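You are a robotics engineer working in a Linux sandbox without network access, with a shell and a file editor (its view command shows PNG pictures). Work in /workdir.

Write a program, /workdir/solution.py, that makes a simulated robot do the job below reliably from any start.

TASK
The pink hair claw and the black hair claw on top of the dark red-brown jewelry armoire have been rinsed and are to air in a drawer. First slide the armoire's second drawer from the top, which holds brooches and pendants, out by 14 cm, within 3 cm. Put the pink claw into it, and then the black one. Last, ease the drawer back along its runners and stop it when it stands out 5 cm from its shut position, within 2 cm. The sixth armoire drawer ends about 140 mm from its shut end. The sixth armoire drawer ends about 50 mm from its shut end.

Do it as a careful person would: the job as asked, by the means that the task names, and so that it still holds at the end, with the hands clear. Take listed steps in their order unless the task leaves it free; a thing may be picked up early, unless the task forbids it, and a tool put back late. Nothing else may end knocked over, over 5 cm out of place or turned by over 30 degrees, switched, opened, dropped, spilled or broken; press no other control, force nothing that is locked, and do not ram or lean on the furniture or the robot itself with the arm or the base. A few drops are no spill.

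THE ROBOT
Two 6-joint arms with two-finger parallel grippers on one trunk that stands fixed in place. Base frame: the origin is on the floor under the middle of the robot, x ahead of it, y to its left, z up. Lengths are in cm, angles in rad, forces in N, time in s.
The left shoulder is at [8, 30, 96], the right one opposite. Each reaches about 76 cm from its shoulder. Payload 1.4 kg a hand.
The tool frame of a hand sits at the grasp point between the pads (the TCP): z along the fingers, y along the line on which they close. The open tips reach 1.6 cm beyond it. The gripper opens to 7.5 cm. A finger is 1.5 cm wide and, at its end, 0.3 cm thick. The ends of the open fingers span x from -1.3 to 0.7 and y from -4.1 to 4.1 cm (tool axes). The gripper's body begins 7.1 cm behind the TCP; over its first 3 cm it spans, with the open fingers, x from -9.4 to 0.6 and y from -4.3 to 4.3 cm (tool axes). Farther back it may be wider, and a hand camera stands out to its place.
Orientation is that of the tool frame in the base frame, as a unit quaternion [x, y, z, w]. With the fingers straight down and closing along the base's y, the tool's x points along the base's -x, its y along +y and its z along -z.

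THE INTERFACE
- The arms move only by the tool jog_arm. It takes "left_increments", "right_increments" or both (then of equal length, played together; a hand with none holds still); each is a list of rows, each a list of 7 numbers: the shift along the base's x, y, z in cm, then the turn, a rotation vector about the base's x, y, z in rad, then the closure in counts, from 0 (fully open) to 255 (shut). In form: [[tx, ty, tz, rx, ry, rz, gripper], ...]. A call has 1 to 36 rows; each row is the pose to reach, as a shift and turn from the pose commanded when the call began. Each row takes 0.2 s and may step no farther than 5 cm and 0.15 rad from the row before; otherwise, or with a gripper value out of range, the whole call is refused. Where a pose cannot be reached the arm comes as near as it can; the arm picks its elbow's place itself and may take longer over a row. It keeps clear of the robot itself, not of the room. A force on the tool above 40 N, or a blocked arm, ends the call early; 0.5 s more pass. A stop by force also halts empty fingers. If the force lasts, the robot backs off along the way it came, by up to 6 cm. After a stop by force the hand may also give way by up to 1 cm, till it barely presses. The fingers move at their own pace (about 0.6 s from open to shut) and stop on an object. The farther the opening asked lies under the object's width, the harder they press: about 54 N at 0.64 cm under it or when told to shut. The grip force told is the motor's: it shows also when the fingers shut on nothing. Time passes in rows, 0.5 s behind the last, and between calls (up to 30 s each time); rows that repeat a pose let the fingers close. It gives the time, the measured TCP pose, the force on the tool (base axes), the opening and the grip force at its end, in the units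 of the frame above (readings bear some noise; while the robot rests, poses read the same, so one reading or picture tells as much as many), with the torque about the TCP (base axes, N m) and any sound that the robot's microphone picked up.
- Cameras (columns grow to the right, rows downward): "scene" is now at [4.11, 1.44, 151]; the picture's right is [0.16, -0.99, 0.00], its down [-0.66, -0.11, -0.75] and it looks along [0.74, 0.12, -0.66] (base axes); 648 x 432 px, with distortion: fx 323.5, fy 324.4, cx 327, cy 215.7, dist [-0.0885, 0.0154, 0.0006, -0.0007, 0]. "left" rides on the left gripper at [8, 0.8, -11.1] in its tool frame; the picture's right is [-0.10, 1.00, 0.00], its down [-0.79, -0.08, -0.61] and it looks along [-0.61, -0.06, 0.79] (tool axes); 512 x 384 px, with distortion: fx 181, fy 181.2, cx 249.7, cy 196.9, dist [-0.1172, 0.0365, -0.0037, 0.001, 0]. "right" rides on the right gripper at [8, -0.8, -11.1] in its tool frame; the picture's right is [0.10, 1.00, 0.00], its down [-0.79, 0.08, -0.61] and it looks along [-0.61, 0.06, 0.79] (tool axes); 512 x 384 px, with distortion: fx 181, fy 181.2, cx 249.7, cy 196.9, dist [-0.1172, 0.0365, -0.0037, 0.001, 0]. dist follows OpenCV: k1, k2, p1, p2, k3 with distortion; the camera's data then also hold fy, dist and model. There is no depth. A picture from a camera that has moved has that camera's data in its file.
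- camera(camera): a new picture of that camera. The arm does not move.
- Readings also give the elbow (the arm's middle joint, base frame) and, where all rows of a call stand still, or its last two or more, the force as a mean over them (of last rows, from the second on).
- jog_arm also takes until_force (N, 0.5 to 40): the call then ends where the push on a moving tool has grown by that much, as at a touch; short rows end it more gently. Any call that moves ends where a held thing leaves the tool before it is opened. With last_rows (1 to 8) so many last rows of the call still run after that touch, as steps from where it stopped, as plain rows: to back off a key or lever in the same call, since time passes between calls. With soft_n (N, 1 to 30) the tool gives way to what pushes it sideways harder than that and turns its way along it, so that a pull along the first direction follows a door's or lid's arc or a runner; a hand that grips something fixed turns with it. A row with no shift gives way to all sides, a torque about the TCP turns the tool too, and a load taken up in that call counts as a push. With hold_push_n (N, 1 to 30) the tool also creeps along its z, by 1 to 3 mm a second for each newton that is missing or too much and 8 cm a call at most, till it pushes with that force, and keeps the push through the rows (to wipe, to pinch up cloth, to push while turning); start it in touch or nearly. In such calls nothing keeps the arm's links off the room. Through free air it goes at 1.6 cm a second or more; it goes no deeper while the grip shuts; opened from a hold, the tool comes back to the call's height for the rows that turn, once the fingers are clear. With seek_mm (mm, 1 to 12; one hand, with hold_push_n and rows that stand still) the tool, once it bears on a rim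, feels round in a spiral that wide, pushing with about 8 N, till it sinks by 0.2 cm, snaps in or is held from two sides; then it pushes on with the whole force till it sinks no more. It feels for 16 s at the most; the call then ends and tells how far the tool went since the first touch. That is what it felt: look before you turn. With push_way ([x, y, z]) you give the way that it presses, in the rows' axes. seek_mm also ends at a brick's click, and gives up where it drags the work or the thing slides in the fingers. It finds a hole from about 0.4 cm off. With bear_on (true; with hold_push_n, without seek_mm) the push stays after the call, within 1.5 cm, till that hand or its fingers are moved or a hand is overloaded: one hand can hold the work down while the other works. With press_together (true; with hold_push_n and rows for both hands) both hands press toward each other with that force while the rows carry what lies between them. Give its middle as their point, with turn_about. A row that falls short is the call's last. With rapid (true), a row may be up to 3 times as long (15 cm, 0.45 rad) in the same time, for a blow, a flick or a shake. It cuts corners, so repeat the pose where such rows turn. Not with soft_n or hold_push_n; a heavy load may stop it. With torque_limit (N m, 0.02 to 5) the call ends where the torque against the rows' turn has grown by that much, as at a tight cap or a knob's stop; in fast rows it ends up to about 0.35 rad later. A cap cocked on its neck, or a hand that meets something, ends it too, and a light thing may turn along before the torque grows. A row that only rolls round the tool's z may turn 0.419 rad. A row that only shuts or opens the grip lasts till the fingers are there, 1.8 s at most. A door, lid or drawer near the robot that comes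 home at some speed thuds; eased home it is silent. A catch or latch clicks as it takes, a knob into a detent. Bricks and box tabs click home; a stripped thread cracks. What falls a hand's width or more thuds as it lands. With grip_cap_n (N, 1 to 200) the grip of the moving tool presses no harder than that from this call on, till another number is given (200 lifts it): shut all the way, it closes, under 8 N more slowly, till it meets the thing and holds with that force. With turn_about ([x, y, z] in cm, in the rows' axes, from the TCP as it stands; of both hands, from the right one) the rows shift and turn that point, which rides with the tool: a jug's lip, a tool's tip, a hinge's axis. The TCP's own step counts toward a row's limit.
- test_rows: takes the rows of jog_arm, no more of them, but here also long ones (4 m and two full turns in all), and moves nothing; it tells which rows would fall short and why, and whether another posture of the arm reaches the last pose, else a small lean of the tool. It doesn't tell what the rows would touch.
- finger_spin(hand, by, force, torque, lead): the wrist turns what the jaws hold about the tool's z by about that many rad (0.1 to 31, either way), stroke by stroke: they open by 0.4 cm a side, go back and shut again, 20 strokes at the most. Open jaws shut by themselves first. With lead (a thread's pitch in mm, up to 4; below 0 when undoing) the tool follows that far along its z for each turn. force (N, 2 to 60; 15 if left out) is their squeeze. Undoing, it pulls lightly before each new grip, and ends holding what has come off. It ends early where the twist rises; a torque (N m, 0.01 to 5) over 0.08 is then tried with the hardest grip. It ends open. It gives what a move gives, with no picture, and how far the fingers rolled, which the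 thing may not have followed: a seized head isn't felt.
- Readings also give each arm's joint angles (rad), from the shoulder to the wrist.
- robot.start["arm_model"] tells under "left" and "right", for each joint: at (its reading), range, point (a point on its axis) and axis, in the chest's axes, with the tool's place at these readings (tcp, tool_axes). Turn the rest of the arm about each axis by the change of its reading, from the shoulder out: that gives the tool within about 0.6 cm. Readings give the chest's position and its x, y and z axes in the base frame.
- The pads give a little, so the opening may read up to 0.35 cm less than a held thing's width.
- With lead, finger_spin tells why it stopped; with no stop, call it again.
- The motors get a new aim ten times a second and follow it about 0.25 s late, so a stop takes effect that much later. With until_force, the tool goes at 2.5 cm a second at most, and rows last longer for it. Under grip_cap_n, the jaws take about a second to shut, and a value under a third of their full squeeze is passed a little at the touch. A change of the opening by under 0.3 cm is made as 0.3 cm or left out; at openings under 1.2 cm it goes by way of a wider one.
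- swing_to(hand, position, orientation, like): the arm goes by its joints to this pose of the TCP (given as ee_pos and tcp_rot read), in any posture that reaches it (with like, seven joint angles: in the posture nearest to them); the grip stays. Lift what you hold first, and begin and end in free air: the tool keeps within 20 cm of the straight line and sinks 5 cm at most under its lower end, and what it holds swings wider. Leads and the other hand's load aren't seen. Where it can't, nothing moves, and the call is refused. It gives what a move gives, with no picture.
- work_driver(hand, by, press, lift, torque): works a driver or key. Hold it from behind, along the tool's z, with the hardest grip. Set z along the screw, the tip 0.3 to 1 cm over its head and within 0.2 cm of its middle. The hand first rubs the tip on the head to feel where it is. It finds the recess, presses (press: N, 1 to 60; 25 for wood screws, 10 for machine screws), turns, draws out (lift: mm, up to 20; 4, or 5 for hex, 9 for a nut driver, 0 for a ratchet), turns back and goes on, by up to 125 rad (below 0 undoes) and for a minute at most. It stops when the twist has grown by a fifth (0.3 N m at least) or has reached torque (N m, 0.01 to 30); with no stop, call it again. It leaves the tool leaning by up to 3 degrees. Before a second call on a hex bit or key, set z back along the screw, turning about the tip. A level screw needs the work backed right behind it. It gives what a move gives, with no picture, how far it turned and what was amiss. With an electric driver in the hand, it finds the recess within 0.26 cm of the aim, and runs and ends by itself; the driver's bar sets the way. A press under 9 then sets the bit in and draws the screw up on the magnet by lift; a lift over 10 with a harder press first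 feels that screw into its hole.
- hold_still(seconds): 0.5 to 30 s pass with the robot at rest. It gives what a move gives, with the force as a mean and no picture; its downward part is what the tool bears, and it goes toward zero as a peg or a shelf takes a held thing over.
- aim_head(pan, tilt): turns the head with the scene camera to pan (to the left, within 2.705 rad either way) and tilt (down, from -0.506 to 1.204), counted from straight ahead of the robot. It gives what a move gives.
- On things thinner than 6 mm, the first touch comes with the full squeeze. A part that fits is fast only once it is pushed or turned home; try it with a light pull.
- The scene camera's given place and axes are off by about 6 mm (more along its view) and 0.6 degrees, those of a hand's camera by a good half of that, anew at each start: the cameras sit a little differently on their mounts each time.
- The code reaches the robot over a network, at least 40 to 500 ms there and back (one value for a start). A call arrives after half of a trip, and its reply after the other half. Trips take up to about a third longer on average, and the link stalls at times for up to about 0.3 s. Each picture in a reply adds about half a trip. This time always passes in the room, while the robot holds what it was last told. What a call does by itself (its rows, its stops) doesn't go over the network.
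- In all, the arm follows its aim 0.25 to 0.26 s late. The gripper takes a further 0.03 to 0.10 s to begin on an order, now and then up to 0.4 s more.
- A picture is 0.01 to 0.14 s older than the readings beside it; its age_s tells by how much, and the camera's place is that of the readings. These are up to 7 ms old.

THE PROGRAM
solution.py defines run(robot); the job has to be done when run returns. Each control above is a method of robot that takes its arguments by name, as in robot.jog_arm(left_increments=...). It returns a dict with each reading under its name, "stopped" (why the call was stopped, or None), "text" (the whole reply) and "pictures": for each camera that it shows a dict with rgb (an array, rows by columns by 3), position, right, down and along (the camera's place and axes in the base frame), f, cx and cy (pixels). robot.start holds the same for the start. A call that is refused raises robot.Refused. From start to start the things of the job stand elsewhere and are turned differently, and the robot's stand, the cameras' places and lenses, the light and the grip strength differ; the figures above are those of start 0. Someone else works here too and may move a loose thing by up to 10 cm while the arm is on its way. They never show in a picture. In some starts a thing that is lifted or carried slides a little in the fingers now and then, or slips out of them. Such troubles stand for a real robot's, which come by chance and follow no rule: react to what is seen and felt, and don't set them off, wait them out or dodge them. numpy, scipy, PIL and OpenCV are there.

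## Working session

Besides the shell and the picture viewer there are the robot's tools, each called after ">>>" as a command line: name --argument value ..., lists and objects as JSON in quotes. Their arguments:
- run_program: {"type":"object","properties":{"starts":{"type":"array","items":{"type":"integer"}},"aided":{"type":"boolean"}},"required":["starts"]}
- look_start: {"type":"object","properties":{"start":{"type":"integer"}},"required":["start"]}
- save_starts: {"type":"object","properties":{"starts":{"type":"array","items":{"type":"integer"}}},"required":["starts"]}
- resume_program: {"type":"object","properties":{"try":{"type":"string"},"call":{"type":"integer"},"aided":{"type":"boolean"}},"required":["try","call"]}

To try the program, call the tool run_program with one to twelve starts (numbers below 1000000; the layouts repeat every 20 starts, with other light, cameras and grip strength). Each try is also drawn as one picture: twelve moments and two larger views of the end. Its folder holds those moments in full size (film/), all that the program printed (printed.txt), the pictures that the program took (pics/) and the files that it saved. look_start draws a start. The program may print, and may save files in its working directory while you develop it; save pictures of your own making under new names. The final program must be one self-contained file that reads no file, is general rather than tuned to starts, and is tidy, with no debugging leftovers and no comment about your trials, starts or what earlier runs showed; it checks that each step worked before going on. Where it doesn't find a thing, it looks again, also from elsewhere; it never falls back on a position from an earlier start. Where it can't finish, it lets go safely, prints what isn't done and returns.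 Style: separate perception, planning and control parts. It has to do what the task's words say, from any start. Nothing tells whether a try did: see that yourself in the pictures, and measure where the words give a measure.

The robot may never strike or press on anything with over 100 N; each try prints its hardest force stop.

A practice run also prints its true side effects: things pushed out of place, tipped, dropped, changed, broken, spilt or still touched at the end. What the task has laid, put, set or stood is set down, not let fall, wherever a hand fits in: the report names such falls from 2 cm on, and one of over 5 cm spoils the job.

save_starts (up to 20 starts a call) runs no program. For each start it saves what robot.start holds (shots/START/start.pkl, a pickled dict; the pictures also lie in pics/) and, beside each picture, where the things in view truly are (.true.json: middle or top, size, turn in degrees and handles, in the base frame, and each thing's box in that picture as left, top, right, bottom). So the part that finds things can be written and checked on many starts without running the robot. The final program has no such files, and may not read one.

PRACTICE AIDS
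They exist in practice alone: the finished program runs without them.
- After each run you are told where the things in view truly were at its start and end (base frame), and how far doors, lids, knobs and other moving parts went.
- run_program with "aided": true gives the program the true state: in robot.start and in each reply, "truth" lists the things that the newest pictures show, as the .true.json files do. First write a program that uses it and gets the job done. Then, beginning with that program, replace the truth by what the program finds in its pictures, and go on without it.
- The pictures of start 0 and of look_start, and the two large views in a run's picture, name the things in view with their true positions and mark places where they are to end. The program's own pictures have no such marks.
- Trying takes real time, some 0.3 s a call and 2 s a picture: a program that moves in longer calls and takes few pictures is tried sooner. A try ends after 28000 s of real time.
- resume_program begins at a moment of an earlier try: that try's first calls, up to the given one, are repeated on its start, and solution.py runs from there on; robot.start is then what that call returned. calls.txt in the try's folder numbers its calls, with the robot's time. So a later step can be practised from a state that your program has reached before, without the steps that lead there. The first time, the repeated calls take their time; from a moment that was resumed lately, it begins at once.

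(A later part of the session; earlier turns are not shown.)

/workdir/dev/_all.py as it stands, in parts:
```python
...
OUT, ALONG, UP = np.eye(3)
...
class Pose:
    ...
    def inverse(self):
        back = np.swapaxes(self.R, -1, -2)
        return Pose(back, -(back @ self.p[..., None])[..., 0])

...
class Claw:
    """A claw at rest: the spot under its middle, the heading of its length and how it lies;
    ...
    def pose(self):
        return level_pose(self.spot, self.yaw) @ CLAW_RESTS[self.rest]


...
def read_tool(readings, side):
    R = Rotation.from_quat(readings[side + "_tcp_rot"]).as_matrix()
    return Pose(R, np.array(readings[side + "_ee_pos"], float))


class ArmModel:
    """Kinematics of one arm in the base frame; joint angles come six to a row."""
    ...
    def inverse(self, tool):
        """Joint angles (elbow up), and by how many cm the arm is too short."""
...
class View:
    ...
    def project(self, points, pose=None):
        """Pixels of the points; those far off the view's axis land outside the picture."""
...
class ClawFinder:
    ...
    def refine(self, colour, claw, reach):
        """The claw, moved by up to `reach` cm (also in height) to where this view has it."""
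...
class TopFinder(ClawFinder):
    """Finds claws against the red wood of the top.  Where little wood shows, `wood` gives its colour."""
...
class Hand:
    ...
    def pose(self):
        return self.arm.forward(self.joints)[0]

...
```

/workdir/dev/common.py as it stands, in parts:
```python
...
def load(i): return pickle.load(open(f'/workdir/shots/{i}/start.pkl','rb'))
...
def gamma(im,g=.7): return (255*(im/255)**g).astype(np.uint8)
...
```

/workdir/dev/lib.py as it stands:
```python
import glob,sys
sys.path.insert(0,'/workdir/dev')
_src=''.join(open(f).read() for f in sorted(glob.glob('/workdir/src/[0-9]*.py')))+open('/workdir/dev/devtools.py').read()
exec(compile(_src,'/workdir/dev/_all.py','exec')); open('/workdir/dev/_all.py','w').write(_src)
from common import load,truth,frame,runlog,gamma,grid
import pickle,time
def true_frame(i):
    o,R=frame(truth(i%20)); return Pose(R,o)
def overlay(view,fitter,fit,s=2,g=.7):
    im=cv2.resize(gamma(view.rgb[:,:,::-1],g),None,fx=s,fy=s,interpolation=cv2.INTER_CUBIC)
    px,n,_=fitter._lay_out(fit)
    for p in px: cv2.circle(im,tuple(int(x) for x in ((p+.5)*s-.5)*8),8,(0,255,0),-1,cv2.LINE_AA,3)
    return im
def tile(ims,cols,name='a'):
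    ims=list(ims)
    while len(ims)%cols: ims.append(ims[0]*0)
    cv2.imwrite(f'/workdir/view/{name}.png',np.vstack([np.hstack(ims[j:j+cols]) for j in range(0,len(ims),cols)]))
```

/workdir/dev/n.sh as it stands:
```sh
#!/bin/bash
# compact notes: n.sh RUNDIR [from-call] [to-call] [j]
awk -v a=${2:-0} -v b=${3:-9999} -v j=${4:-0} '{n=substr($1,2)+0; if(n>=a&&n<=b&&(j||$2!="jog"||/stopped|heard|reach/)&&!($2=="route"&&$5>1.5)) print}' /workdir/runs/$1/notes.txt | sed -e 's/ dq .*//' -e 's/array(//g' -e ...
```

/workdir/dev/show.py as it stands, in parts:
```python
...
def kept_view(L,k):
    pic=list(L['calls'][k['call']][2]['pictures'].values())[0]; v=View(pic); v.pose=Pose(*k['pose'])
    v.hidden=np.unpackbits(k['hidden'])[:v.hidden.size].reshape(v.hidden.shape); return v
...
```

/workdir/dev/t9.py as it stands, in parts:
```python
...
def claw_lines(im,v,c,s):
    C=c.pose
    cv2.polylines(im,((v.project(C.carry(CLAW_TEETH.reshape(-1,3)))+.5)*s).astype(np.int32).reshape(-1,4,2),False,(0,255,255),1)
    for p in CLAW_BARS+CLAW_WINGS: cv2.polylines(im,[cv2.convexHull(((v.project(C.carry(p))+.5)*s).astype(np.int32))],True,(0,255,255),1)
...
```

>>> run_program --starts '[24,20,21,23,25,26]' --aided true

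```text
start 24: the program ran to its end; ended at 335 s after 110 calls; force stops 0; side effects: none; picture: runs/018_start24/film.png
truly, at the start (base frame, cm): sixth armoire drawer middle [67.2, -33.9, 86.4], slid to 0.0 (shut 0.0, open 20.0); hair claw middle [69.6, -35.9, 105.2], turned 22.0 degrees; hair claw middle [61.6, -34.6, 105.2], turned -119.0 degrees; scrunchie middle [52.4, 27.5, 73.6]; witch hazel bottle cap middle [65.6, 30.2, 82.2], turned -105.0 degrees; round hairbrush middle [65.7, 23.6, 79.2], turned -135.0 degrees; witch hazel bottle middle [65.6, 30.2, 77.5], turned -105.0 degrees; face wash tube middle [65.4, 16.2, 81.7], turned -105.0 degrees; shower caddy middle [70.2, 21.9, 80.7], turned -93.0 degrees; black hair claw jaw middle [60.1, -33.8, 104.4], turned to -0.0 degrees (shut 0.0, open 45.0); micellar water bottle cap middle [75.6, 29.2, 83.6], turned -105.0 degrees; blue lotion bottle pump middle [75.0, 22.1, 86.8], slid to -0.0 (shut 0.0, open 1.2); micellar water bottle middle [75.6, 29.2, 78.3], turned -105.0 degrees; lotion bottle middle [75.0, 21.7, 78.3], turned -93.0 degrees; top armoire drawer middle [68.0, -34.5, 93.9], slid to 0.0 (shut 0.0, open 20.0); green bubble bath bottle flip top middle [74.6, 14.7, 83.0], turned to -0.0 degrees (shut 0.0, open 150.0)
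truly, at the end (base frame, cm): sixth armoire drawer middle [63.3, -30.5, 86.4], slid to 5.17 (shut 0.0, open 20.0); hair claw middle [60.8, -33.2, 86.2], turned -37.0 degrees; hair claw middle [66.8, -27.2, 86.2], turned -139.0 degrees; scrunchie middle [26.2, -77.4, 104.1]
truly, parts that move: sixth armoire drawer slides from 0 (shut) to 200 (open) mm: 0 at the start, 0 to 152.1 on the way, 51.7 at the end; black hair claw jaw turns from 0 (shut) to 45 (open) degrees: -0 at the start, -0 to -0 on the way, -0 at the end; blue lotion bottle pump slides from 0 (shut) to 12 (open) mm: -0 at the start, -0 to -0 on the way, -0 at the end; top armoire drawer slides from 0 (shut) to 200 (open) mm: 0 at the start, 0 to 0 on the way, 0 at the end; green bubble bath bottle flip top turns from 0 (shut) to 150 (open) degrees: -0 at the start, -0 to -0 on the way, -0 at the end; fifth armoire drawer slides from 0 (shut) to 200 (open) mm: 0 at the start, 0 to 0 on the way, 0 at the end; fourth armoire drawer slides from 0 (shut) to 200 (open) mm: 0 at the start, 0 to 0 on the way, 0 at the end; pink hair claw jaw turns from 0 (shut) to 45 (open) degrees: -0 at the start, -0 to 45 on the way, -0 at the end
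calls 110 wall 739

start 20: the program ran to its end; ended at 296 s after 92 calls; force stops 0; side effects: none; picture: runs/018_start20/film.png
truly, at the start (base frame, cm): sixth armoire drawer middle [60.1, -12.7, 86.4], slid to 0.0 (shut 0.0, open 20.0); hair claw middle [47.6, -14.5, 105.2], turned 137.0 degrees; hair claw middle [58.8, -10.2, 105.2], turned 114.0 degrees; face wash tube middle [58.3, 37.4, 81.7], turned -105.0 degrees; scrunchie middle [45.4, 48.7, 73.6]; round hairbrush middle [58.6, 44.8, 79.2], turned -135.0 degrees; glass dish middle [24.5, -50.4, 68.7], turned -135.0 degrees; conditioner bottle middle [29.7, -65.1, 76.4], turned -131.0 degrees; green bubble bath bottle flip top middle [67.5, 35.9, 83.0], turned to -0.0 degrees (shut 0.0, open 150.0); witch hazel bottle cap middle [58.6, 51.4, 82.2], turned -105.0 degrees; shower caddy middle [63.1, 43.2, 80.7], turned -93.0 degrees; witch hazel bottle middle [58.6, 51.4, 77.5], turned -105.0 degrees; bubble bath bottle middle [67.6, 35.9, 77.5], turned -93.0 degrees; armoire side door middle [53.1, -33.2, 62.3], turned to 0.0 degrees (shut 0.0, open 95.0); cologne bottle middle [61.1, -33.2, 110.0], turned -127.0 degrees; pink hair claw jaw middle [48.8, -13.2, 104.4], turned to -0.0 degrees (shut 0.0, open 45.0)
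truly, at the end (base frame, cm): sixth armoire drawer middle [56.4, -9.4, 86.4], slid to 4.94 (shut 0.0, open 20.0); hair claw middle [51.5, -12.8, 86.2], turned 158.0 degrees; scrunchie middle [19.1, -56.2, 104.1]; back scrubber middle [28.3, -68.6, 114.5], turned -125.0 degrees; toothpaste tube middle [22.6, -72.8, 110.2], turned -135.0 degrees; cologne bottle cap middle [61.1, -33.2, 116.6], turned -127.0 degrees; cologne bottle middle [61.1, -33.2, 110.0], turned -127.0 degrees; woven basket middle [21.9, -76.4, 111.6], turned -135.0 degrees; deodorant stick cap middle [15.1, -54.5, 82.1], turned -143.0 degrees; body mist bottle cap middle [24.2, -78.6, 117.1], turned -135.0 degrees; polish remover bottle middle [18.0, -77.4, 110.5], turned -135.0 degrees; hot line valve middle [64.0, -47.3, 126.4], turned to 90.0 degrees (shut 0.0, open 90.0)
truly, parts that move: sixth armoire drawer slides from 0 (shut) to 200 (open) mm: 0 at the start, 0 to 154.4 on the way, 49.4 at the end; green bubble bath bottle flip top turns from 0 (shut) to 150 (open) degrees: -0 at the start, -0 to -0 on the way, -0 at the end; armoire side door turns from 0 (shut) to 95 (open) degrees: 0 at the start, 0 to 0 on the way, 0 at the end; pink hair claw jaw turns from 0 (shut) to 45 (open) degrees: -0 at the start, -0 to -0 on the way, -0 at the end; top armoire drawer slides from 0 (shut) to 200 (open) mm: 0 at the start, 0 to 0 on the way, 0 at the end; fifth armoire drawer slides from 0 (shut) to 200 (open) mm: 0 at the start, 0 to 0 on the way, 0 at the end; armoire lid turns from 0 (shut) to 88 (open) degrees: -0 at the start, -0 to -0 on the way, -0 at the end; fourth armoire drawer slides from 0 (shut) to 200 (open) mm: 0 at the start, 0 to 0 on the way, 0 at the end
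calls 92 wall 676

start 21: the program ran to its end; ended at 388 s after 88 calls; force stops 0; side effects: none; picture: runs/018_start21/film.png
truly, at the start (base frame, cm): sixth armoire drawer middle [76.4, 18.5, 86.4], slid to 0.0 (shut 0.0, open 20.0); hair claw middle [71.6, 21.4, 105.2], turned 89.0 degrees; hair claw middle [68.6, 5.7, 105.2], turned 94.0 degrees; face wash tube middle [39.8, 52.7, 81.7], turned -60.0 degrees; round hairbrush middle [34.8, 58.1, 79.2], turned -90.0 degrees; green bubble bath bottle flip top middle [47.3, 58.1, 83.0], turned to -0.0 degrees (shut 0.0, open 150.0); bubble bath bottle middle [47.4, 58.2, 77.5], turned -48.0 degrees; scrunchie middle [22.6, 51.5, 73.6]; shower caddy middle [39.1, 60.2, 80.7], turned -48.0 degrees; witch hazel bottle middle [30.0, 62.8, 77.5], turned -60.0 degrees; deodorant stick cap middle [74.2, -42.9, 82.1], turned -98.0 degrees; pink hair claw jaw middle [73.3, 21.4, 104.4], turned to -0.0 degrees (shut 0.0, open 45.0); hair roller middle [38.9, 43.7, 52.7], turned -90.0 degrees; deodorant stick middle [74.2, -42.9, 74.7], turned -98.0 degrees; top armoire drawer middle [77.5, 18.6, 93.9], slid to 0.0 (shut 0.0, open 20.0); relief valve lever middle [58.2, 64.2, 98.5], turned to -0.0 degrees (shut 0.0, open 50.0)
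truly, at the end (base frame, cm): sixth armoire drawer middle [61.2, 17.5, 86.4], slid to 15.27 (shut 0.0, open 20.0); hair claw middle [59.3, 21.9, 86.7], turned 102.0 degrees; sixth armoire drawer tray top [66.7, 18.0, 84.1], turned -86.0 degrees; hair claw middle [68.6, 5.7, 105.2], turned 94.0 degrees; face wash tube middle [39.8, 52.7, 81.7], turned -60.0 degrees; round hairbrush middle [34.8, 58.1, 79.2], turned -90.0 degrees; witch hazel bottle cap middle [30.0, 62.8, 82.2], turned -60.0 degrees; blue lotion bottle pump middle [42.4, 63.7, 86.8], slid to -0.0 (shut 0.0, open 1.2); scrunchie middle [22.6, 51.5, 73.6]; green bubble bath bottle flip top middle [47.3, 58.1, 83.0], turned to -0.0 degrees (shut 0.0, open 150.0)
truly, parts that move: sixth armoire drawer slides from 0 (shut) to 200 (open) mm: 0 at the start, 0 to 152.7 on the way, 152.7 at the end; green bubble bath bottle flip top turns from 0 (shut) to 150 (open) degrees: -0 at the start, -0 to -0 on the way, -0 at the end; pink hair claw jaw turns from 0 (shut) to 45 (open) degrees: -0 at the start, -0 to -0 on the way, -0 at the end; top armoire drawer slides from 0 (shut) to 200 (open) mm: 0 at the start, 0 to 0 on the way, 0 at the end; relief valve lever turns from 0 (shut) to 50 (open) degrees: -0 at the start, -0 to -0 on the way, -0 at the end; blue lotion bottle pump slides from 0 (shut) to 12 (open) mm: -0 at the start, -0 to -0 on the way, -0 at the end; fifth armoire drawer slides from 0 (shut) to 200 (open) mm: 0 at the start, 0 to 0 on the way, 0 at the end; black hair claw jaw turns from 0 (shut) to 45 (open) degrees: -0 at the start, -0 to -0 on the way, -0 at the end
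Stopped, as the black claw can't be picked up. Not done: put the black claw into the drawer; ease the drawer back.
calls 88 wall 793

start 23: the program ran to its end; ended at 274 s after 92 calls; force stops 0; side effects: none; picture: runs/018_start23/film.png
truly, at the start (base frame, cm): sixth armoire drawer middle [60.1, -26.8, 86.4], slid to 0.0 (shut 0.0, open 20.0); hair claw middle [65.4, -15.8, 105.2], turned 38.0 degrees; hair claw middle [59.7, -24.0, 105.2], turned 113.0 degrees; scrunchie middle [45.4, 34.6, 73.6]; round hairbrush middle [58.6, 30.7, 79.2], turned -135.0 degrees; witch hazel bottle cap middle [58.6, 37.3, 82.2], turned -105.0 degrees; face wash tube middle [58.3, 23.3, 81.7], turned -105.0 degrees; witch hazel bottle middle [58.6, 37.3, 77.5], turned -105.0 degrees; shower caddy middle [63.1, 29.0, 80.7], turned -93.0 degrees; blue lotion bottle pump middle [67.9, 29.2, 86.8], slid to -0.0 (shut 0.0, open 1.2); green bubble bath bottle flip top middle [67.5, 21.8, 83.0], turned to -0.0 degrees (shut 0.0, open 150.0); micellar water bottle cap middle [68.5, 36.2, 83.6], turned -105.0 degrees; lotion bottle middle [67.9, 28.8, 78.3], turned -93.0 degrees; bubble bath bottle middle [67.6, 21.8, 77.5], turned -93.0 degrees; top armoire drawer middle [60.9, -27.5, 93.9], slid to 0.0 (shut 0.0, open 20.0); micellar water bottle middle [68.5, 36.2, 78.3], turned -105.0 degrees
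truly, at the end (base frame, cm): sixth armoire drawer middle [56.1, -23.4, 86.4], slid to 5.23 (shut 0.0, open 20.0); hair claw middle [53.4, -26.6, 86.2], turned -34.0 degrees; hair claw middle [57.9, -19.1, 86.2], turned 38.0 degrees; scrunchie middle [19.1, -70.4, 104.1]; cologne bottle cap middle [61.1, -47.3, 116.6], turned -127.0 degrees; cologne bottle middle [61.1, -47.3, 110.0], turned -127.0 degrees; brooch middle [48.1, -28.3, 84.5], turned 91.0 degrees; armoire lid middle [64.3, -30.7, 102.2], turned to -0.0 degrees (shut 0.0, open 88.0); pink hair claw jaw middle [52.5, -28.0, 85.4], turned to -0.0 degrees (shut 0.0, open 45.0); top armoire drawer middle [60.9, -27.5, 93.9], slid to 0.0 (shut 0.0, open 20.0); back scrubber middle [28.3, -82.7, 114.5], turned -125.0 degrees
truly, parts that move: sixth armoire drawer slides from 0 (shut) to 200 (open) mm: 0 at the start, 0 to 153.4 on the way, 52.3 at the end; blue lotion bottle pump slides from 0 (shut) to 12 (open) mm: -0 at the start, -0 to -0 on the way, -0 at the end; green bubble bath bottle flip top turns from 0 (shut) to 150 (open) degrees: -0 at the start, -0 to -0 on the way, -0 at the end; top armoire drawer slides from 0 (shut) to 200 (open) mm: 0 at the start, 0 to 0 on the way, 0 at the end; fifth armoire drawer slides from 0 (shut) to 200 (open) mm: 0 at the start, 0 to 0 on the way, 0 at the end; black hair claw jaw turns from 0 (shut) to 45 (open) degrees: -0 at the start, -0 to -0 on the way, -0 at the end; fourth armoire drawer slides from 0 (shut) to 200 (open) mm: 0 at the start, 0 to 0 on the way, 0 at the end; armoire lid turns from 0 (shut) to 88 (open) degrees: -0 at the start, -0 to -0 on the way, -0 at the end
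calls 92 wall 645

start 25: the program ran to its end; ended at 273 s after 93 calls; force stops 0; side effects: none; picture: runs/018_start25/film.png
truly, at the start (base frame, cm): sixth armoire drawer middle [60.1, -26.8, 86.4], slid to 0.0 (shut 0.0, open 20.0); hair claw middle [64.5, -17.5, 105.2], turned 127.0 degrees; hair claw middle [56.7, -38.0, 105.2], turned -135.0 degrees; scrunchie middle [45.4, 34.6, 73.6]; round hairbrush middle [58.6, 30.7, 79.2], turned -135.0 degrees; witch hazel bottle cap middle [58.6, 37.3, 82.2], turned -105.0 degrees; face wash tube middle [58.3, 23.3, 81.7], turned -105.0 degrees; witch hazel bottle middle [58.6, 37.3, 77.5], turned -105.0 degrees; shower caddy middle [63.1, 29.0, 80.7], turned -93.0 degrees; blue lotion bottle pump middle [67.9, 29.2, 86.8], slid to -0.0 (shut 0.0, open 1.2); green bubble bath bottle flip top middle [67.5, 21.8, 83.0], turned to -0.0 degrees (shut 0.0, open 150.0); micellar water bottle cap middle [68.5, 36.2, 83.6], turned -105.0 degrees; lotion bottle middle [67.9, 28.8, 78.3], turned -93.0 degrees; bubble bath bottle middle [67.6, 21.8, 77.5], turned -93.0 degrees; micellar water bottle middle [68.5, 36.2, 78.3], turned -105.0 degrees; top armoire drawer middle [60.9, -27.5, 93.9], slid to 0.0 (shut 0.0, open 20.0)
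truly, at the end (base frame, cm): sixth armoire drawer middle [56.1, -23.3, 86.4], slid to 5.34 (shut 0.0, open 20.0); hair claw middle [51.2, -26.7, 86.2], turned 68.0 degrees; hair claw middle [57.7, -17.8, 86.2], turned -63.0 degrees; scrunchie middle [19.1, -70.4, 104.1]; cologne bottle cap middle [61.1, -47.3, 116.6], turned -127.0 degrees; cologne bottle middle [61.1, -47.3, 110.0], turned -127.0 degrees; brooch middle [48.0, -28.2, 84.5], turned 91.0 degrees; armoire lid middle [64.3, -30.7, 102.2], turned to -0.0 degrees (shut 0.0, open 88.0); pink hair claw jaw middle [52.8, -27.3, 85.4], turned to -0.0 degrees (shut 0.0, open 45.0)
truly, parts that move: sixth armoire drawer slides from 0 (shut) to 200 (open) mm: 0 at the start, 0 to 153.8 on the way, 53.4 at the end; blue lotion bottle pump slides from 0 (shut) to 12 (open) mm: -0 at the start, -0 to -0 on the way, -0 at the end; green bubble bath bottle flip top turns from 0 (shut) to 150 (open) degrees: -0 at the start, -0 to -0 on the way, -0 at the end; top armoire drawer slides from 0 (shut) to 200 (open) mm: 0 at the start, 0 to 0 on the way, 0 at the end; fifth armoire drawer slides from 0 (shut) to 200 (open) mm: 0 at the start, 0 to 0 on the way, 0 at the end; black hair claw jaw turns from 0 (shut) to 45 (open) degrees: -0 at the start, -0 to -0 on the way, -0 at the end; fourth armoire drawer slides from 0 (shut) to 200 (open) mm: 0 at the start, 0 to 0 on the way, 0 at the end; armoire lid turns from 0 (shut) to 88 (open) degrees: -0 at the start, -0 to -0 on the way, -0 at the end
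calls 93 wall 607

start 26: the program ran to its end; ended at 274 s after 94 calls; force stops 0; side effects: none; picture: runs/018_start26/film.png
truly, at the start (base frame, cm): sixth armoire drawer middle [67.2, -26.8, 86.4], slid to 0.0 (shut 0.0, open 20.0); hair claw middle [64.2, -23.2, 105.2], turned 121.0 degrees; hair claw middle [53.6, -33.7, 105.2], turned -157.0 degrees; scrunchie middle [52.4, 34.6, 73.6]; round hairbrush middle [65.7, 30.7, 79.2], turned -135.0 degrees; black hair claw jaw middle [52.9, -32.1, 104.4], turned to -0.0 degrees (shut 0.0, open 45.0); witch hazel bottle cap middle [65.6, 37.3, 82.2], turned -105.0 degrees; face wash tube middle [65.4, 23.3, 81.7], turned -105.0 degrees; witch hazel bottle middle [65.6, 37.3, 77.5], turned -105.0 degrees; shower caddy middle [70.2, 29.0, 80.7], turned -93.0 degrees; blue lotion bottle pump middle [75.0, 29.2, 86.8], slid to -0.0 (shut 0.0, open 1.2); green bubble bath bottle flip top middle [74.6, 21.8, 83.0], turned to -0.0 degrees (shut 0.0, open 150.0); micellar water bottle cap middle [75.6, 36.2, 83.6], turned -105.0 degrees; lotion bottle middle [75.0, 28.8, 78.3], turned -93.0 degrees; bubble bath bottle middle [74.6, 21.8, 77.5], turned -93.0 degrees; top armoire drawer middle [68.0, -27.5, 93.9], slid to 0.0 (shut 0.0, open 20.0)
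truly, at the end (base frame, cm): sixth armoire drawer middle [63.3, -23.4, 86.4], slid to 5.12 (shut 0.0, open 20.0); hair claw middle [60.2, -26.2, 86.2], turned 61.0 degrees; hair claw middle [69.2, -15.3, 87.0], turned -135.0 degrees; scrunchie middle [26.2, -70.4, 104.1]; scrunchie middle [19.6, -79.4, 103.6]
truly, parts that move: sixth armoire drawer slides from 0 (shut) to 200 (open) mm: 0 at the start, 0 to 152.9 on the way, 51.2 at the end; black hair claw jaw turns from 0 (shut) to 45 (open) degrees: -0 at the start, -0 to -0 on the way, -0 at the end; blue lotion bottle pump slides from 0 (shut) to 12 (open) mm: -0 at the start, -0 to -0 on the way, -0 at the end; green bubble bath bottle flip top turns from 0 (shut) to 150 (open) degrees: -0 at the start, -0 to -0 on the way, -0 at the end; top armoire drawer slides from 0 (shut) to 200 (open) mm: 0 at the start, 0 to 0 on the way, 0 at the end; fifth armoire drawer slides from 0 (shut) to 200 (open) mm: 0 at the start, 0 to 0 on the way, 0 at the end; pink hair claw jaw turns from 0 (shut) to 45 (open) degrees: -0 at the start, -0 to -0 on the way, -0 at the end; fourth armoire drawer slides from 0 (shut) to 200 (open) mm: 0 at the start, 0 to 0 on the way, 0 at the end
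calls 94 wall 645
```

```bash
cd /workdir/dev && export OMP_NUM_THREADS=1 OPENBLAS_NUM_THREADS=1; python3 sum.py 018; python3 sum.py 016_start9; python3 sum.py 016_start2; cd ..; dev/n.sh 018_start21 45 90 | grep -v -e rests -e scene -e look -e "found pink" | cut -c1-150 | head -40
```

```text
018_start20 knobs 2 takes 2 touch 2 refused 0 reach 0 37:grip3.2 45:rel z86.9>86.2 65:grip3.2 73:rel z87.5>86.2
018_start21 knobs 1 takes 1 touch 0 refused 0 reach 0 35:grip2.8 43:rel z87.2>86.7
018_start23 knobs 2 takes 2 touch 1 refused 0 reach 1 37:grip3.2 45:rel z87.3>86.2 63:grip6.0 73:rel z87.0>86.2
018_start24 knobs 2 takes 3 touch 1 refused 0 reach 0 40:grip1.3 40:thud 47:rel z87.3>86.2 67:grip6.0 69:rel z105.2>105.2 84:grip6.0 91:rel z86.9>86.2
018_start25 knobs 2 takes 2 touch 1 refused 0 reach 3 36:grip6.1 45:rel z87.4>86.2 62:grip2.7 71:rel z86.5>86.2
018_start26 knobs 2 takes 2 touch 1 refused 0 reach 0 37:grip6.1 48:rel z87.3>86.2 63:grip3.1 74:rel z87.3>86.9
016_start9 knobs 2 takes 2 touch 3 refused 0 reach 0 46:grip3.2 55:rel z88.1>86.7 72:grip2.7 82:rel z87.9>84.8
016_start2 knobs 2 takes 2 touch 2 refused 0 reach 0 36:grip3.1 44:rel z87.5>86.8 62:grip6.0 70:rel z87.0>86.7
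[46] hand left 0.83 402 d [ 0.23 0.28 0.16 -0.1 -0.12 0.16] opening 15.39
[48] found black [([ -5.6, 12.2, 103.1]), 1.6, 'upright', 0.73, 1.0), ([-33.8, -15. , 103.1]), 3.37, 'upright', 0.31, 0.52)]
[48] option 0 False 6.00 l c4.0 r0.7 s0.12 p72 az-178 y-0 at[ -4.8 12.2 104.7] l c10.1 r0.4 s0.76 p56 az-173 y10 at[ 2.8 4.1 86.7]
[48] option 0 False 2.60 l c7.5 r0.6 s0.12 p73 az178 y-0 at[ -4.5 12.2 107. ] l c3.8 r1.2 s0.70 p55 az-164 y8 at[ 2.5 4.5 88.9]
[51] hand left 0.96 213 d [-0.44 -0.55 -0.29 -0.78 -0.31 -0.05] opening 15.42
[51] refined [-0.44 -0.01 -0.11] -0.09 0.28 0.68
[53] found black [([ -5.5, 12.2, 103.1]), 1.66, 'upright', 0.72, 1.0), ([-33.9, -15.1, 103.1]), 3.37, 'upright', 0.29, 0.52)]
[53] option 0 False 6.00 l c4.2 r0.7 s0.11 p73 az-175 y-1 at[ -4.7 12.3 104.7] l c13.6 r0.8 s0.86 p45 az178 y-11 at[ 2.8 4. 86.9]
[53] option 0 False 2.60 l c7.6 r0.6 s0.12 p74 az-178 y0 at[ -4.4 12.3 106.9] l c4.6 r1.1 s0.96 p56 az-174 y10 at[ 2.2 4.4 89. ]
[56] hand left 0.95 216 d [-0.07 -0.04 0.04 0.03 -0.02 -0.02] opening 15.40
[56] refined [-0.17 -0.11 -0.02] -5.52 0.17 0.67
[58] found black [([ -5.5, 12.2, 103.1]), 1.65, 'upright', 0.72, 1.0), ([-33.9, -15.2, 103.1]), 3.42, 'upright', 0.3, 0.53)]
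[58] option 0 False 6.00 l c4.2 r0.7 s0.11 p73 az-176 y-0 at[ -4.8 12.3 104.7] l c10.7 r0.4 s0.77 p56 az-174 y10 at[ 2.8 4.1 86.6]
[58] option 0 False 2.60 l c7.6 r0.6 s0.12 p73 az-180 y-0 at[ -4.4 12.2 106.9] l c4.0 r1.2 s0.66 p55 az-163 y9 at[ 2.5 4.5 88.9]
[61] hand left 0.96 216 d [-0.06 0.04 -0.03 -0.04 0.02 0.11] opening 15.40
[61] refined [-0.3 -0.04 -0.06] -3.91 0.18 0.71
[63] found black [([ -5.5, 12.2, 103.1]), 1.61, 'upright', 0.73, 1.0), ([-33.9, -15.2, 103.1]), 0.31, 'upright', 0.29, 0.53)]
[63] option 0 False 6.00 l c4.0 r0.7 s0.12 p71 az-178 y-0 at[ -4.8 12.2 104.7] l c9.9 r0.4 s0.72 p56 az-173 y10 at[ 2.8 4.1 86.7]
[63] option 0 False 2.60 l c7.5 r0.6 s0.12 p73 az179 y0 at[ -4.4 12.2 107. ] l c3.9 r1.1 s0.96 p56 az-174 y9 at[ 2.2 4.4 89. ]
[66] hand left 0.97 215 d [ 0.01 0.02 -0.03 0.01 0.05 -0. ] opening 15.40
[66] refined [-0.32 -0.01 -0.03] 1.19 0.25 0.75
[68] found black [([ -5.5, 12.3, 103.1]), 1.6, 'upright', 0.73, 1.0), ([-33.9, -15.2, 103.1]), 0.21, 'upright', 0.3, 0.51)]
[68] option 0 False 6.00 l c4.0 r0.6 s0.12 p71 az-178 y-0 at[ -4.7 12.3 104.7] l c11.6 r0.9 s0.28 p49 az-160 y19 at[ 3.2 4.1 87.2]
[68] option 0 False 2.60 l c7.5 r0.6 s0.12 p73 az179 y-0 at[ -4.4 12.3 107. ] l c4.0 r1.1 s0.91 p56 az-174 y9 at[ 2.2 4.4 89. ]
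[71] hand left 0.97 209 d [ 0.03 -0.01 0.02 -0.03 0.03 -0. ] opening 15.40
[71] refined [-0.31 -0.12 -0.07] 0.87 0.29 0.76
[73] found black [([ -5.5, 12.2, 103.1]), 1.66, 'upright', 0.72, 1.0), ([-34. , -15.1, 103.1]), 0.23, 'upright', 0.32, 0.52)]
[73] option 0 False 6.00 l c4.2 r0.7 s0.12 p73 az-175 y-0 at[ -4.8 12.3 104.7] l c12.6 r0.9 s0.34 p49 az-162 y19 at[ 3.2 4.1 87.1]
[73] option 0 False 2.60 l c7.6 r0.6 s0.11 p74 az-178 y-0 at[ -4.4 12.3 106.9] l c4.4 r1.1 s0.98 p56 az-175 y9 at[ 2.2 4.4 88.9]
[76] hand left 0.93 225 d [-0.08 -0.02 -0.01 0.06 0.05 -0.04] opening 15.41
[76] refined [ 0.08 -0.07 -0.02] -3.80 0.04 0.64
[78] found black [([ -5.5, 12.2, 103.1]), 1.64, 'upright', 0.72, 1.0), ([-33.9, -15.1, 103.1]), 3.45, 'upright', 0.29, 0.54)]
[78] option 0 False 6.00 l c4.1 r0.6 s0.11 p72 az-176 y-0 at[ -4.8 12.3 104.7] l c12.2 r0.9 s0.30 p49 az-161 y19 at[ 3.2 4.1 87.1]
[78] option 0 False 2.60 l c7.6 r0.6 s0.12 p73 az-179 y-0 at[ -4.4 12.3 107. ] l c4.1 r1.2 s0.62 p56 az-161 y9 at[ 2.5 4.5 88.9]
[81] hand left 0.96 207 d [ 0.02 0.06 -0.01 -0.01 0.02 0.07] opening 15.39
[81] refined [-0.24 -0.01 -0.05] -2.53 0.25 0.77
[83] found black [([ -5.5, 12.2, 103.1]), 1.57, 'upright', 0.71, 1.0), ([-34. , -15.2, 103.1]), 0.23, 'upright', 0.3, 0.51)]
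[83] option 0 False 6.00 l c3.9 r0.6 s0.12 p71 az180 y-0 at[ -4.8 12.2 104.7] l c12.1 r0.8 s0.86 p44 az179 y-11 at[ 2.8 4.1 86.9]
[83] option 0 False 2.60 l c7.4 r0.6 s0.12 p72 az177 y-0 at[ -4.4 12.1 107. ] l c4.4 r1.0 s0.94 p54 az180 y-6 at[ 2.2 4. 88.8]
[86] hand left 0.95 214 d [ 0.04 -0.04 -0. 0.01 0.03 -0. ] opening 15.40
```

```bash
cd /workdir/dev && export OMP_NUM_THREADS=1 OPENBLAS_NUM_THREADS=1; cat show.py | head -30; cat > t15.py <<'E'
from t9 import *
ims=[]
for run,calls in eval(sys.argv[1]):
    L=pickle.load(open(f'/workdir/runs/{run}/log.pkl','rb'))
    k0=[k for k in L['kept'] if k['kind']=='scene'][0]; wood=TopFinder(kept_view(L,k0)).wood
    for c in calls:
        k=[k for k in L['kept'] if k['call']==c-1 and k['kind']=='claw'][-1]; v=kept_view(L,k); claw=Claw(**k['claw'])
        f=TopFinder(v,wood); s=2.5; col=k['colour']
        im=cv2.resize(gamma(v.rgb[:,:,::-1],.8),None,fx=s,fy=s); claw2=f.refine(col,claw,1.5)
        e=np.dstack([f.maps[col][...,0]+.4*f.maps[col][...,1],f.maps[col][...,1]*.25,0*v.light]); e=cv2.resize((e*255).clip(0,255).astype(np.uint8),None,fx=s,fy=s)
        claw_lines(e,v,claw2,s); m=v.project(claw.spot[None]+1.5*UP)[0]*s
        print(run,c,col,'eye',v.pose.p.round(1),'claw',claw.spot.round(1),'match',round(claw2.match,2),round(claw2.shown,2),'wood',wood.round(2),f.wood.round(2))
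        ims+=[cv2.getRectSubPix(x,(400,300),tuple(map(float,m))) for x in (im,e)]
tile(ims,4)
E
python3 t15.py "[('018_start21',(51,76,30))]" 2>&1 | tail -4; grep -n refined ../runs/018_start21/notes.txt | head -3
```

```text
from lib import *
def runfile(n): return pickle.load(open(glob.glob(f'/workdir/runs/{int(n):03d}*')[0]+'/log.pkl','rb'))
def kept_view(L,k):
    pic=list(L['calls'][k['call']][2]['pictures'].values())[0]; v=View(pic); v.pose=Pose(*k['pose'])
    v.hidden=np.unpackbits(k['hidden'])[:v.hidden.size].reshape(v.hidden.shape); return v
def draw(L,call,s=1.5,g=.75):
    ks=[k for k in L['kept'] if k['call']==call-1]
    if not ks: return cv2.resize(gamma(list(L['calls'][call-1][2]['pictures'].values())[0]['rgb'][:,:,::-1],g),(int(512*s),int(384*s)))
    k=ks[0]; v=kept_view(L,k)
    if k['fit']: im=overlay(v,EdgeFitter(v,armoire_edges(),sight_blockers),Fit(v.pose,k['fit']['opening'],None),s,g)
    else: im=cv2.resize(gamma(v.rgb[:,:,::-1],g),None,fx=s,fy=s)
    for k2 in ks:
        if 'claw' in k2:
            v.pose=Pose(*k2['pose']); C=Claw(**k2['claw']).pose
            cv2.polylines(im,((v.project(C.carry(CLAW_TEETH.reshape(-1,3)))+.5)*s).astype(np.int32).reshape(-1,4,2),False,(0,255,255),1)
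            for p in CLAW_BARS+CLAW_WINGS: cv2.polylines(im,[cv2.convexHull(((v.project(C.carry(p))+.5)*s).astype(np.int32))],True,(0,255,255),1)
    for c in cv2.findContours(v.hidden,cv2.RETR_LIST,cv2.CHAIN_APPROX_SIMPLE)[0]: cv2.polylines(im,[(c*s).astype(np.int32)],True,(255,100,0),1)
    if k['kind']=='scene':
        c=(v.project(np.array([[-5,0,97.]]))[0]*s).astype(int); im=cv2.resize(cv2.getRectSubPix(im,(int(300*s),int(225*s)),tuple(map(float,c))),(int(512*s),int(384*s)))
    cv2.putText(im,str(call),(3,18),0,.6,(0,255,255),2); return im
if __name__=='__main__':
    L=runfile(sys.argv[1]); calls=eval(sys.argv[2]); cols=int(sys.argv[3]) if len(sys.argv)>3 else 2
    tile([draw(L,c,1.5 if cols==2 else 1.) for c in calls],cols)
018_start21 51 black eye [ 14.2   9.6 106.9] claw [ -6.   12.2 103. ] match 0.29 0.68 wood [ 4.38  0.59 -0.27] [ 4.76  0.45 -0.25]
018_start21 76 black eye [ 15.2  11.9 106.5] claw [ -5.4  12.1 103.1] match 0.07 0.63 wood [ 4.38  0.59 -0.27] [ 4.69  0.45 -0.25]
018_start21 30 pink eye [  9.5  -6.1 106.2] claw [ -9.9  -3.  103.1] match 0.61 1.0 wood [ 4.38  0.59 -0.27] [ 4.72  0.48 -0.24]
54:[28] refined [-0.03  0.05 -0.04] 15.35 0.69 1.00
59:[30] refined [-0.05  0.18 -0.  ] 2.58 0.61 1.00
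62:[32] refined [-0.07 -0.21  0.02] -0.80 0.54 1.00
```

View /workdir/view/a.png

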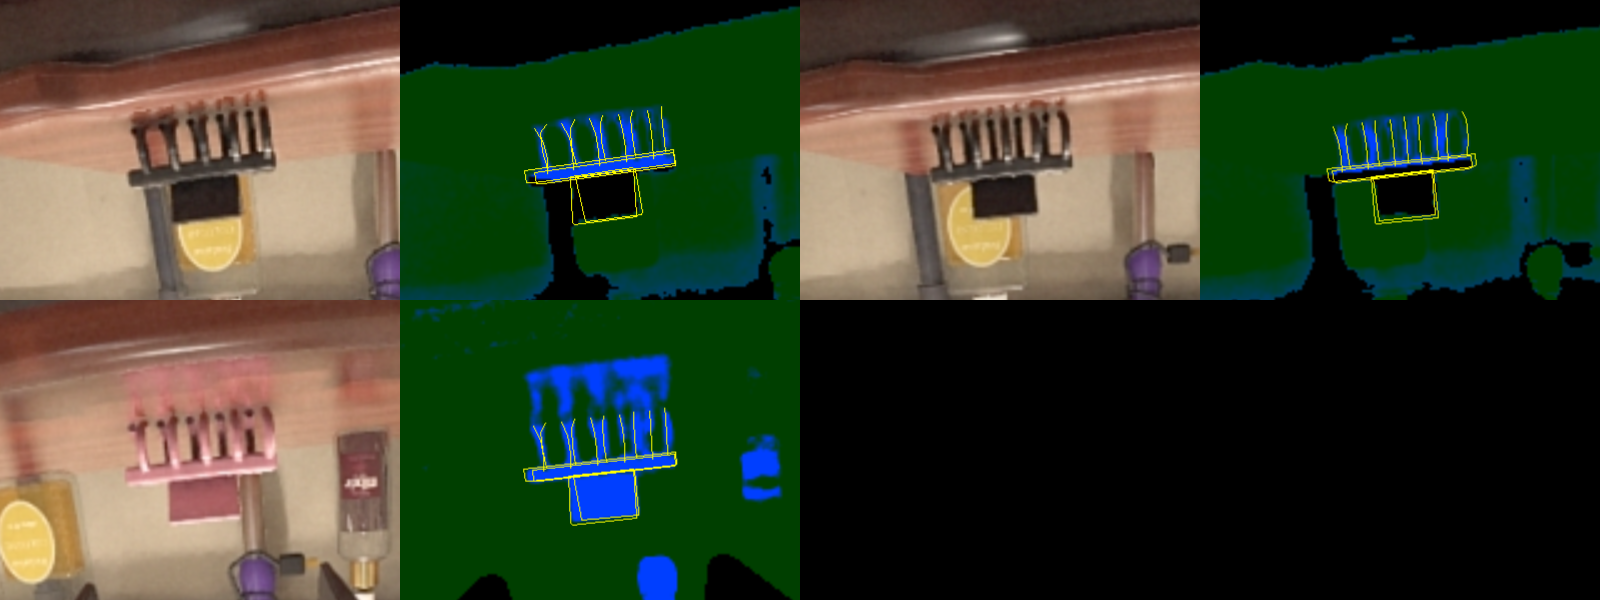

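```bash
cd /workdir; dev/n.sh 018_start24 52 70 1 | grep -v -e rests -e scene -e look -e "found" | cut -c1-170; grep -h "out of reach" runs/018_start2[35]/notes.txt | cut -c1-330; dev/n.sh 016_start9 72 82 1| cut -c1-140
```

```text
[52] option 0 False 6.00 r c2.0 r0.7 s0.12 p46 az-164 y0 at[ -8. 4.7 105.2] r c4.0 r0.9 s0.88 p45 az-170 y17 at[ 2.7 -4.5 87.2]
[53] jog r 2 [0. 0. 0.] -> [ 15.72 31.82 117.46] F [ 1. -1. 2.] gap 7.49 0.10 
[54] jog r 13 [31.4 7.36 -5.88] -> [ -3.26 6.27 111.68] F [-8. -2. -6.] gap 7.49 0.00 
[55] hand right 0.90 326 d [ 0.01 -0.34 -0.07 -0.24 0.53 -0.4 ] opening 15.28
[55] refined [-0.26 -0.26 0.01] -5.18 0.81 1.00
[55] take r c2.1 r0.6 s0.12 p49 az-169 y-0 at[ -8.3 4.3 105.1]
[56] jog r 3 [ 0.65 0.3 -2.11] -> [ -3.83 4.99 109.01] F [10. 1. 6.] gap 7.49 0.10 
[57] hand right 0.77 368 d [-0.11 -0.15 -0.04 0.05 0.21 0.31] opening 15.28
[57] refined [ 0.01 -0.02 0.02] -0.38 0.76 1.00
[58] jog r 7 [ 1.74 -1.34 -1.88] -> [ -5.66 4.89 107.87] F [-9. -0. -6.] gap 7.49 0.20 
[59] jog r 3 [ 0.37 -0.16 -0.61] -> [ -6.08 4.64 107.78] F [1. 0. 2.] gap 7.49 0.00 
[60] jog r 3 [-0.02 -0.1 -0.53] -> [ -6.25 4.66 107.13] F [0. 1. 1.] gap 7.49 0.10 
[61] hand right 0.78 346 d [ 0.1 -0.22 0.03 -0.14 0.02 0.33] opening 15.28
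[61] refined [ 0.01 -0.03 -0.05] 1.13 0.75 0.86
[62] jog r 7 [ 1.7 -1.26 -2.06] -> [ -8.17 4.51 104.69] F [-8. 0. -5.] gap 7.49 0.00 
[63] jog r 3 [0.18 0.06 0.32] -> [ -8.42 4.2 104.86] F [-2. 1. -2.] gap 7.49 0.20 
[64] jog r 3 [-0.14 0.01 0.2 ] -> [ -8.46 4.16 104.7 ] F [5. 1. 1.] gap 7.49 0.10 
[65] jog r 3 [-0.18 0.01 0.33] -> [ -8.45 4.18 104.68] F [-5. 0. -4.] gap 7.49 0.10 
[66] hand right 0.78 314 d [-0.11 -0.03 -0.15 -0.23 -0.18 -0.02] opening 15.28
[67] jog r 6 [0. 0. 0.] -> [ -8.53 4.2 104.58] F [ 2. -1. -0.] gap 5.97 16.80 
[67] put r c36.9 r-0.1 s0.65 p29 az180 y-0 at[ 5.4 11.5 86.1]
[68] jog r 3 [-0.26 0.07 0.53] -> [ -8.43 4.28 104.57] F [ 0. -0. -2.] gap 5.97 17.10 
[69] jog r 2 [0. 0. 0.] -> [ -8.37 4.41 104.88] F [5. 1. 2.] gap 7.46 0.10 
[70] jog r 9 [-4.36 2.41 4.47] -> [ -3.57 5.4 109.22] F [ 2. -1. -1.] gap 7.46 0.10 
[78]   jog r 30 [-20.62  11.1  -18.59] -> [22.22  4.22 89.34] F [-0.  1.  1.] gap 4.37 0.10  right hand out of reach, approached as far as the arm can: row 26 (row 26: joint 4 at its end (1 is at the shoulder); short by 0.9 cm and 0.105 rad)
[76]   jog r 28 [-19.69  11.05 -16.94] -> [15.76 -0.46 98.55] F [-4. -4. -1.] gap 4.40 0.00  right hand out of reach, approached as far as the arm can: row 9 (row 9: joint 4 at its end (1 is at the shoulder); short by 0.6 cm and 0.052 rad)
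[78]   jog r 32 [-4.5   1.11 -9.57] -> [15.79 -0.47 98.22] F [ 1. -0.  2.] gap 4.40 0.10  right hand out of reach, approached as far as the arm can: row 3 (row 3: joint 4 at its end (1 is at the shoulder); short by 0.2 cm and 0.07 rad)
[80]   jog r 36 [-2.41  0.41 -7.42] -> [16.02  0.12 96.34] F [3. 2. 1.] gap 4.40 0.00  right hand out of reach, approached as far as the arm can: row 8 (row 8: joint 4 at its end (1 is at the shoulder); short by 0.3 cm and 0.07 rad)
[72] jog r 6 [0. 0. 0.] -> [ -6.03 -0.55 107.82] F [-5. -2. 0.] gap 2.72 15.70 
[72] put r c0.2 r1.5 s0.12 p51 az-178 y-5 at[ 2.5 -5.2 89.5]
[73] jog r 6 [-0.11 -0.02 2.92] -> [ -6.04 -0.42 110.94] F [-11. -2. -8.] gap 2.72 16.20 
[74] jog r 22 [ -7.8 13.43 -12.73] -> [ 8.55 -5.4 97.83] F [-9. -9. -5.] gap 2.72 15.50 
[75] hand right 0.91 379 d [ 0.03 0.3 -0.16 0.2 0.16 -0.38] opening 15.21
[76] jog r 10 [ 2.59 -1.84 -3.55] -> [ 8.16 -5.2 96.68] F [-3. -2. -1.] gap 2.72 15.80 stopped in row 4 (right hand): the force on the tool 
[77] jog r 9 [ 2.18 -1.65 -2.57] -> [ 5.51 -5.33 93.55] F [5. 4. 0.] gap 2.72 15.90 
[78] jog r 3 [-0.05 -0.03 0.4 ] -> [ 5.49 -5.2 93.7 ] F [ 0. 0. -3.] gap 2.72 16.40 
[79] jog r 3 [0.01 0.06 0.28] -> [ 5.5 -5.38 94.17] F [9. 8. 1.] gap 2.72 16.00 
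[80] hand right 0.88 333 d [-0.01 -0.14 0.1 -0.31 0.13 0.42] opening 15.14
[81] jog r 12 [ 2.14 -2.24 -4.75] -> [ 2.66 -5.17 90.64] F [-4. -2. -1.] gap 2.72 15.90 
[82] jog r 2 [0. 0. 0.] -> [ 2.67 -5.24 90.65] F [-3. -2. -0.] gap 4.12 0.00 
```

```bash
cd /workdir; dev/n.sh 018_start25 74 88 1 | grep -v -e rests -e scene -e look -e "found" | cut -c1-130; cd dev; python3 - <<'E'
from lib import *
L=pickle.load(open('/workdir/runs/018_start25/log.pkl','rb')); m=ArmModel('right',L['start']); print(m.limits.T)
for n in (72,75,76,78,80,81,82,83,84):
    name,kw,r=L['calls'][n-1]
    if name=='jog_arm': print(n,np.array(r['right_joint angles']),m.inverse(read_tool(r,'right'))[0],np.array(kw['right_increments'][-1][3:6]))
print([l for l in L['calls'][75][2]['text'].split('\n') if 'reach' in l])
E
```

```text
[74] hand right 0.82 521 d [ 0.1 0.13 0.22 -0.07 -0.02 0.37] opening 15.44
[74] knob r c4.5 r1.0 s0.09 p81 az-167 y-66 at[15.5 0.6 88.1]
[75] jog r 2 [0. 0. 0.] -> [ 3.9 -1.83 106.91] F [ 0. -0. 1.] gap 4.40 0.10 
[75] route right room 0.00
[76] jog r 28 [-19.69 11.05 -16.94] -> [15.76 -0.46 98.55] F [-4. -4. -1.] gap 4.40 0.00 right hand out of reach, approached as fa
[77] hand right 0.85 371 d [-0.06 -0.15 0.11 -0.26 0.21 -0.25] opening 15.40
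[78] jog r 32 [-4.5 1.11 -9.57] -> [15.79 -0.47 98.22] F [ 1. -0. 2.] gap 4.40 0.10 right hand out of reach, approached as far as 
[79] hand right 0.85 376 d [-0.02 -0.03 -0.02 0.12 -0.07 -0.04] opening 15.40
[80] jog r 36 [-2.41 0.41 -7.42] -> [16.02 0.12 96.34] F [3. 2. 1.] gap 4.40 0.00 right hand out of reach, approached as far as th
[81] jog r 33 [-1.99 0.64 -6.03] -> [17.58 1.01 89.94] F [-1. 1. 1.] gap 4.40 0.00 
[82] jog r 9 [-0.57 0.11 -1.06] -> [18.04 1.2 88.26] F [-0. 5. -3.] gap 4.40 0.10 
[83] jog r 3 [-0.11 -0. 0.24] -> [18.13 1.27 88.3 ] F [-0. 3. -3.] gap 4.40 0.00 
[84] jog r 7 [ 2.29 -1.44 -0.18] -> [15.52 0.63 88.26] F [ 0. -3. 0.] gap 4.40 0.00 
[85] jog r 6 [0. 0. 0.] -> [15.54 0.43 88.31] F [ 1. -0. -0.] gap 2.04 54.30 
[86] jog r 15 [ 7.71 -6.88 -0.25] -> [ 5.82 0.56 88.23] F [-4. 3. 0.] gap 2.04 54.00 
[87] hand right 0.86 663 d [-0.07 0.02 -0. 0.31 -0.32 1.13] opening 5.49
[88] jog r 3 [ 0.38 -0.32 -0.01] -> [ 5.25 0.57 88.24] F [-6. 1. -0.] gap 2.04 54.20 
[[-2.58 -1.54  0.03 -1.54  0.03 -2.06]
 [ 3.02  2.06  3.05  1.54  3.11  2.06]]
72 [ 0.41  0.24  0.    1.64  0.72  1.56 -0.11] [ 0.41  0.24  1.63  0.72  1.56 -0.11] [-0.  0.  0.]
75 [0.24 0.55 0.   0.81 1.44 1.48 1.24] [0.24 0.56 0.8  1.44 1.48 1.24] [0. 0. 0.]
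76 [0.66 0.61 0.   1.   1.53 1.92 1.06] [0.66 0.61 0.99 1.53 1.92 1.06] [-2.18  0.16  1.71]
78 [0.68 0.62 0.   1.   1.53 1.96 1.03] [0.68 0.62 1.   1.53 1.96 1.03] [-1.54  0.05  1.28]
80 [0.75 0.67 0.   1.03 1.54 2.09 0.94] [0.75 0.67 1.03 1.53 2.1  0.94] [-1.19  0.04  0.99]
81 [1.07 0.89 0.   1.42 1.31 2.84 0.37] [1.07 0.89 1.42 1.31 2.84 0.36] [-1.05  0.03  0.86]
82 [1.12 0.88 0.   1.65 0.97 2.99 0.02] [1.12 0.88 1.65 0.96 2.99 0.01] [-0.22 -0.    0.17]
83 [ 1.13  0.85  0.    1.71  0.87  3.01 -0.07] [ 1.13  0.86  1.7   0.87  3.01 -0.07] [-0.03 -0.01  0.03]
84 [ 1.06  0.74  0.    1.95  0.18  3.01 -0.65] [ 1.06  0.74  1.95  0.18  3.01 -0.65] [-0.01  0.   -0.  ]
['right hand out of reach, approached as far as the arm can: row 9 (row 9: joint 4 at its end (1 is at the shoulder); short by 0.6 cm and 0.052 rad)']
```

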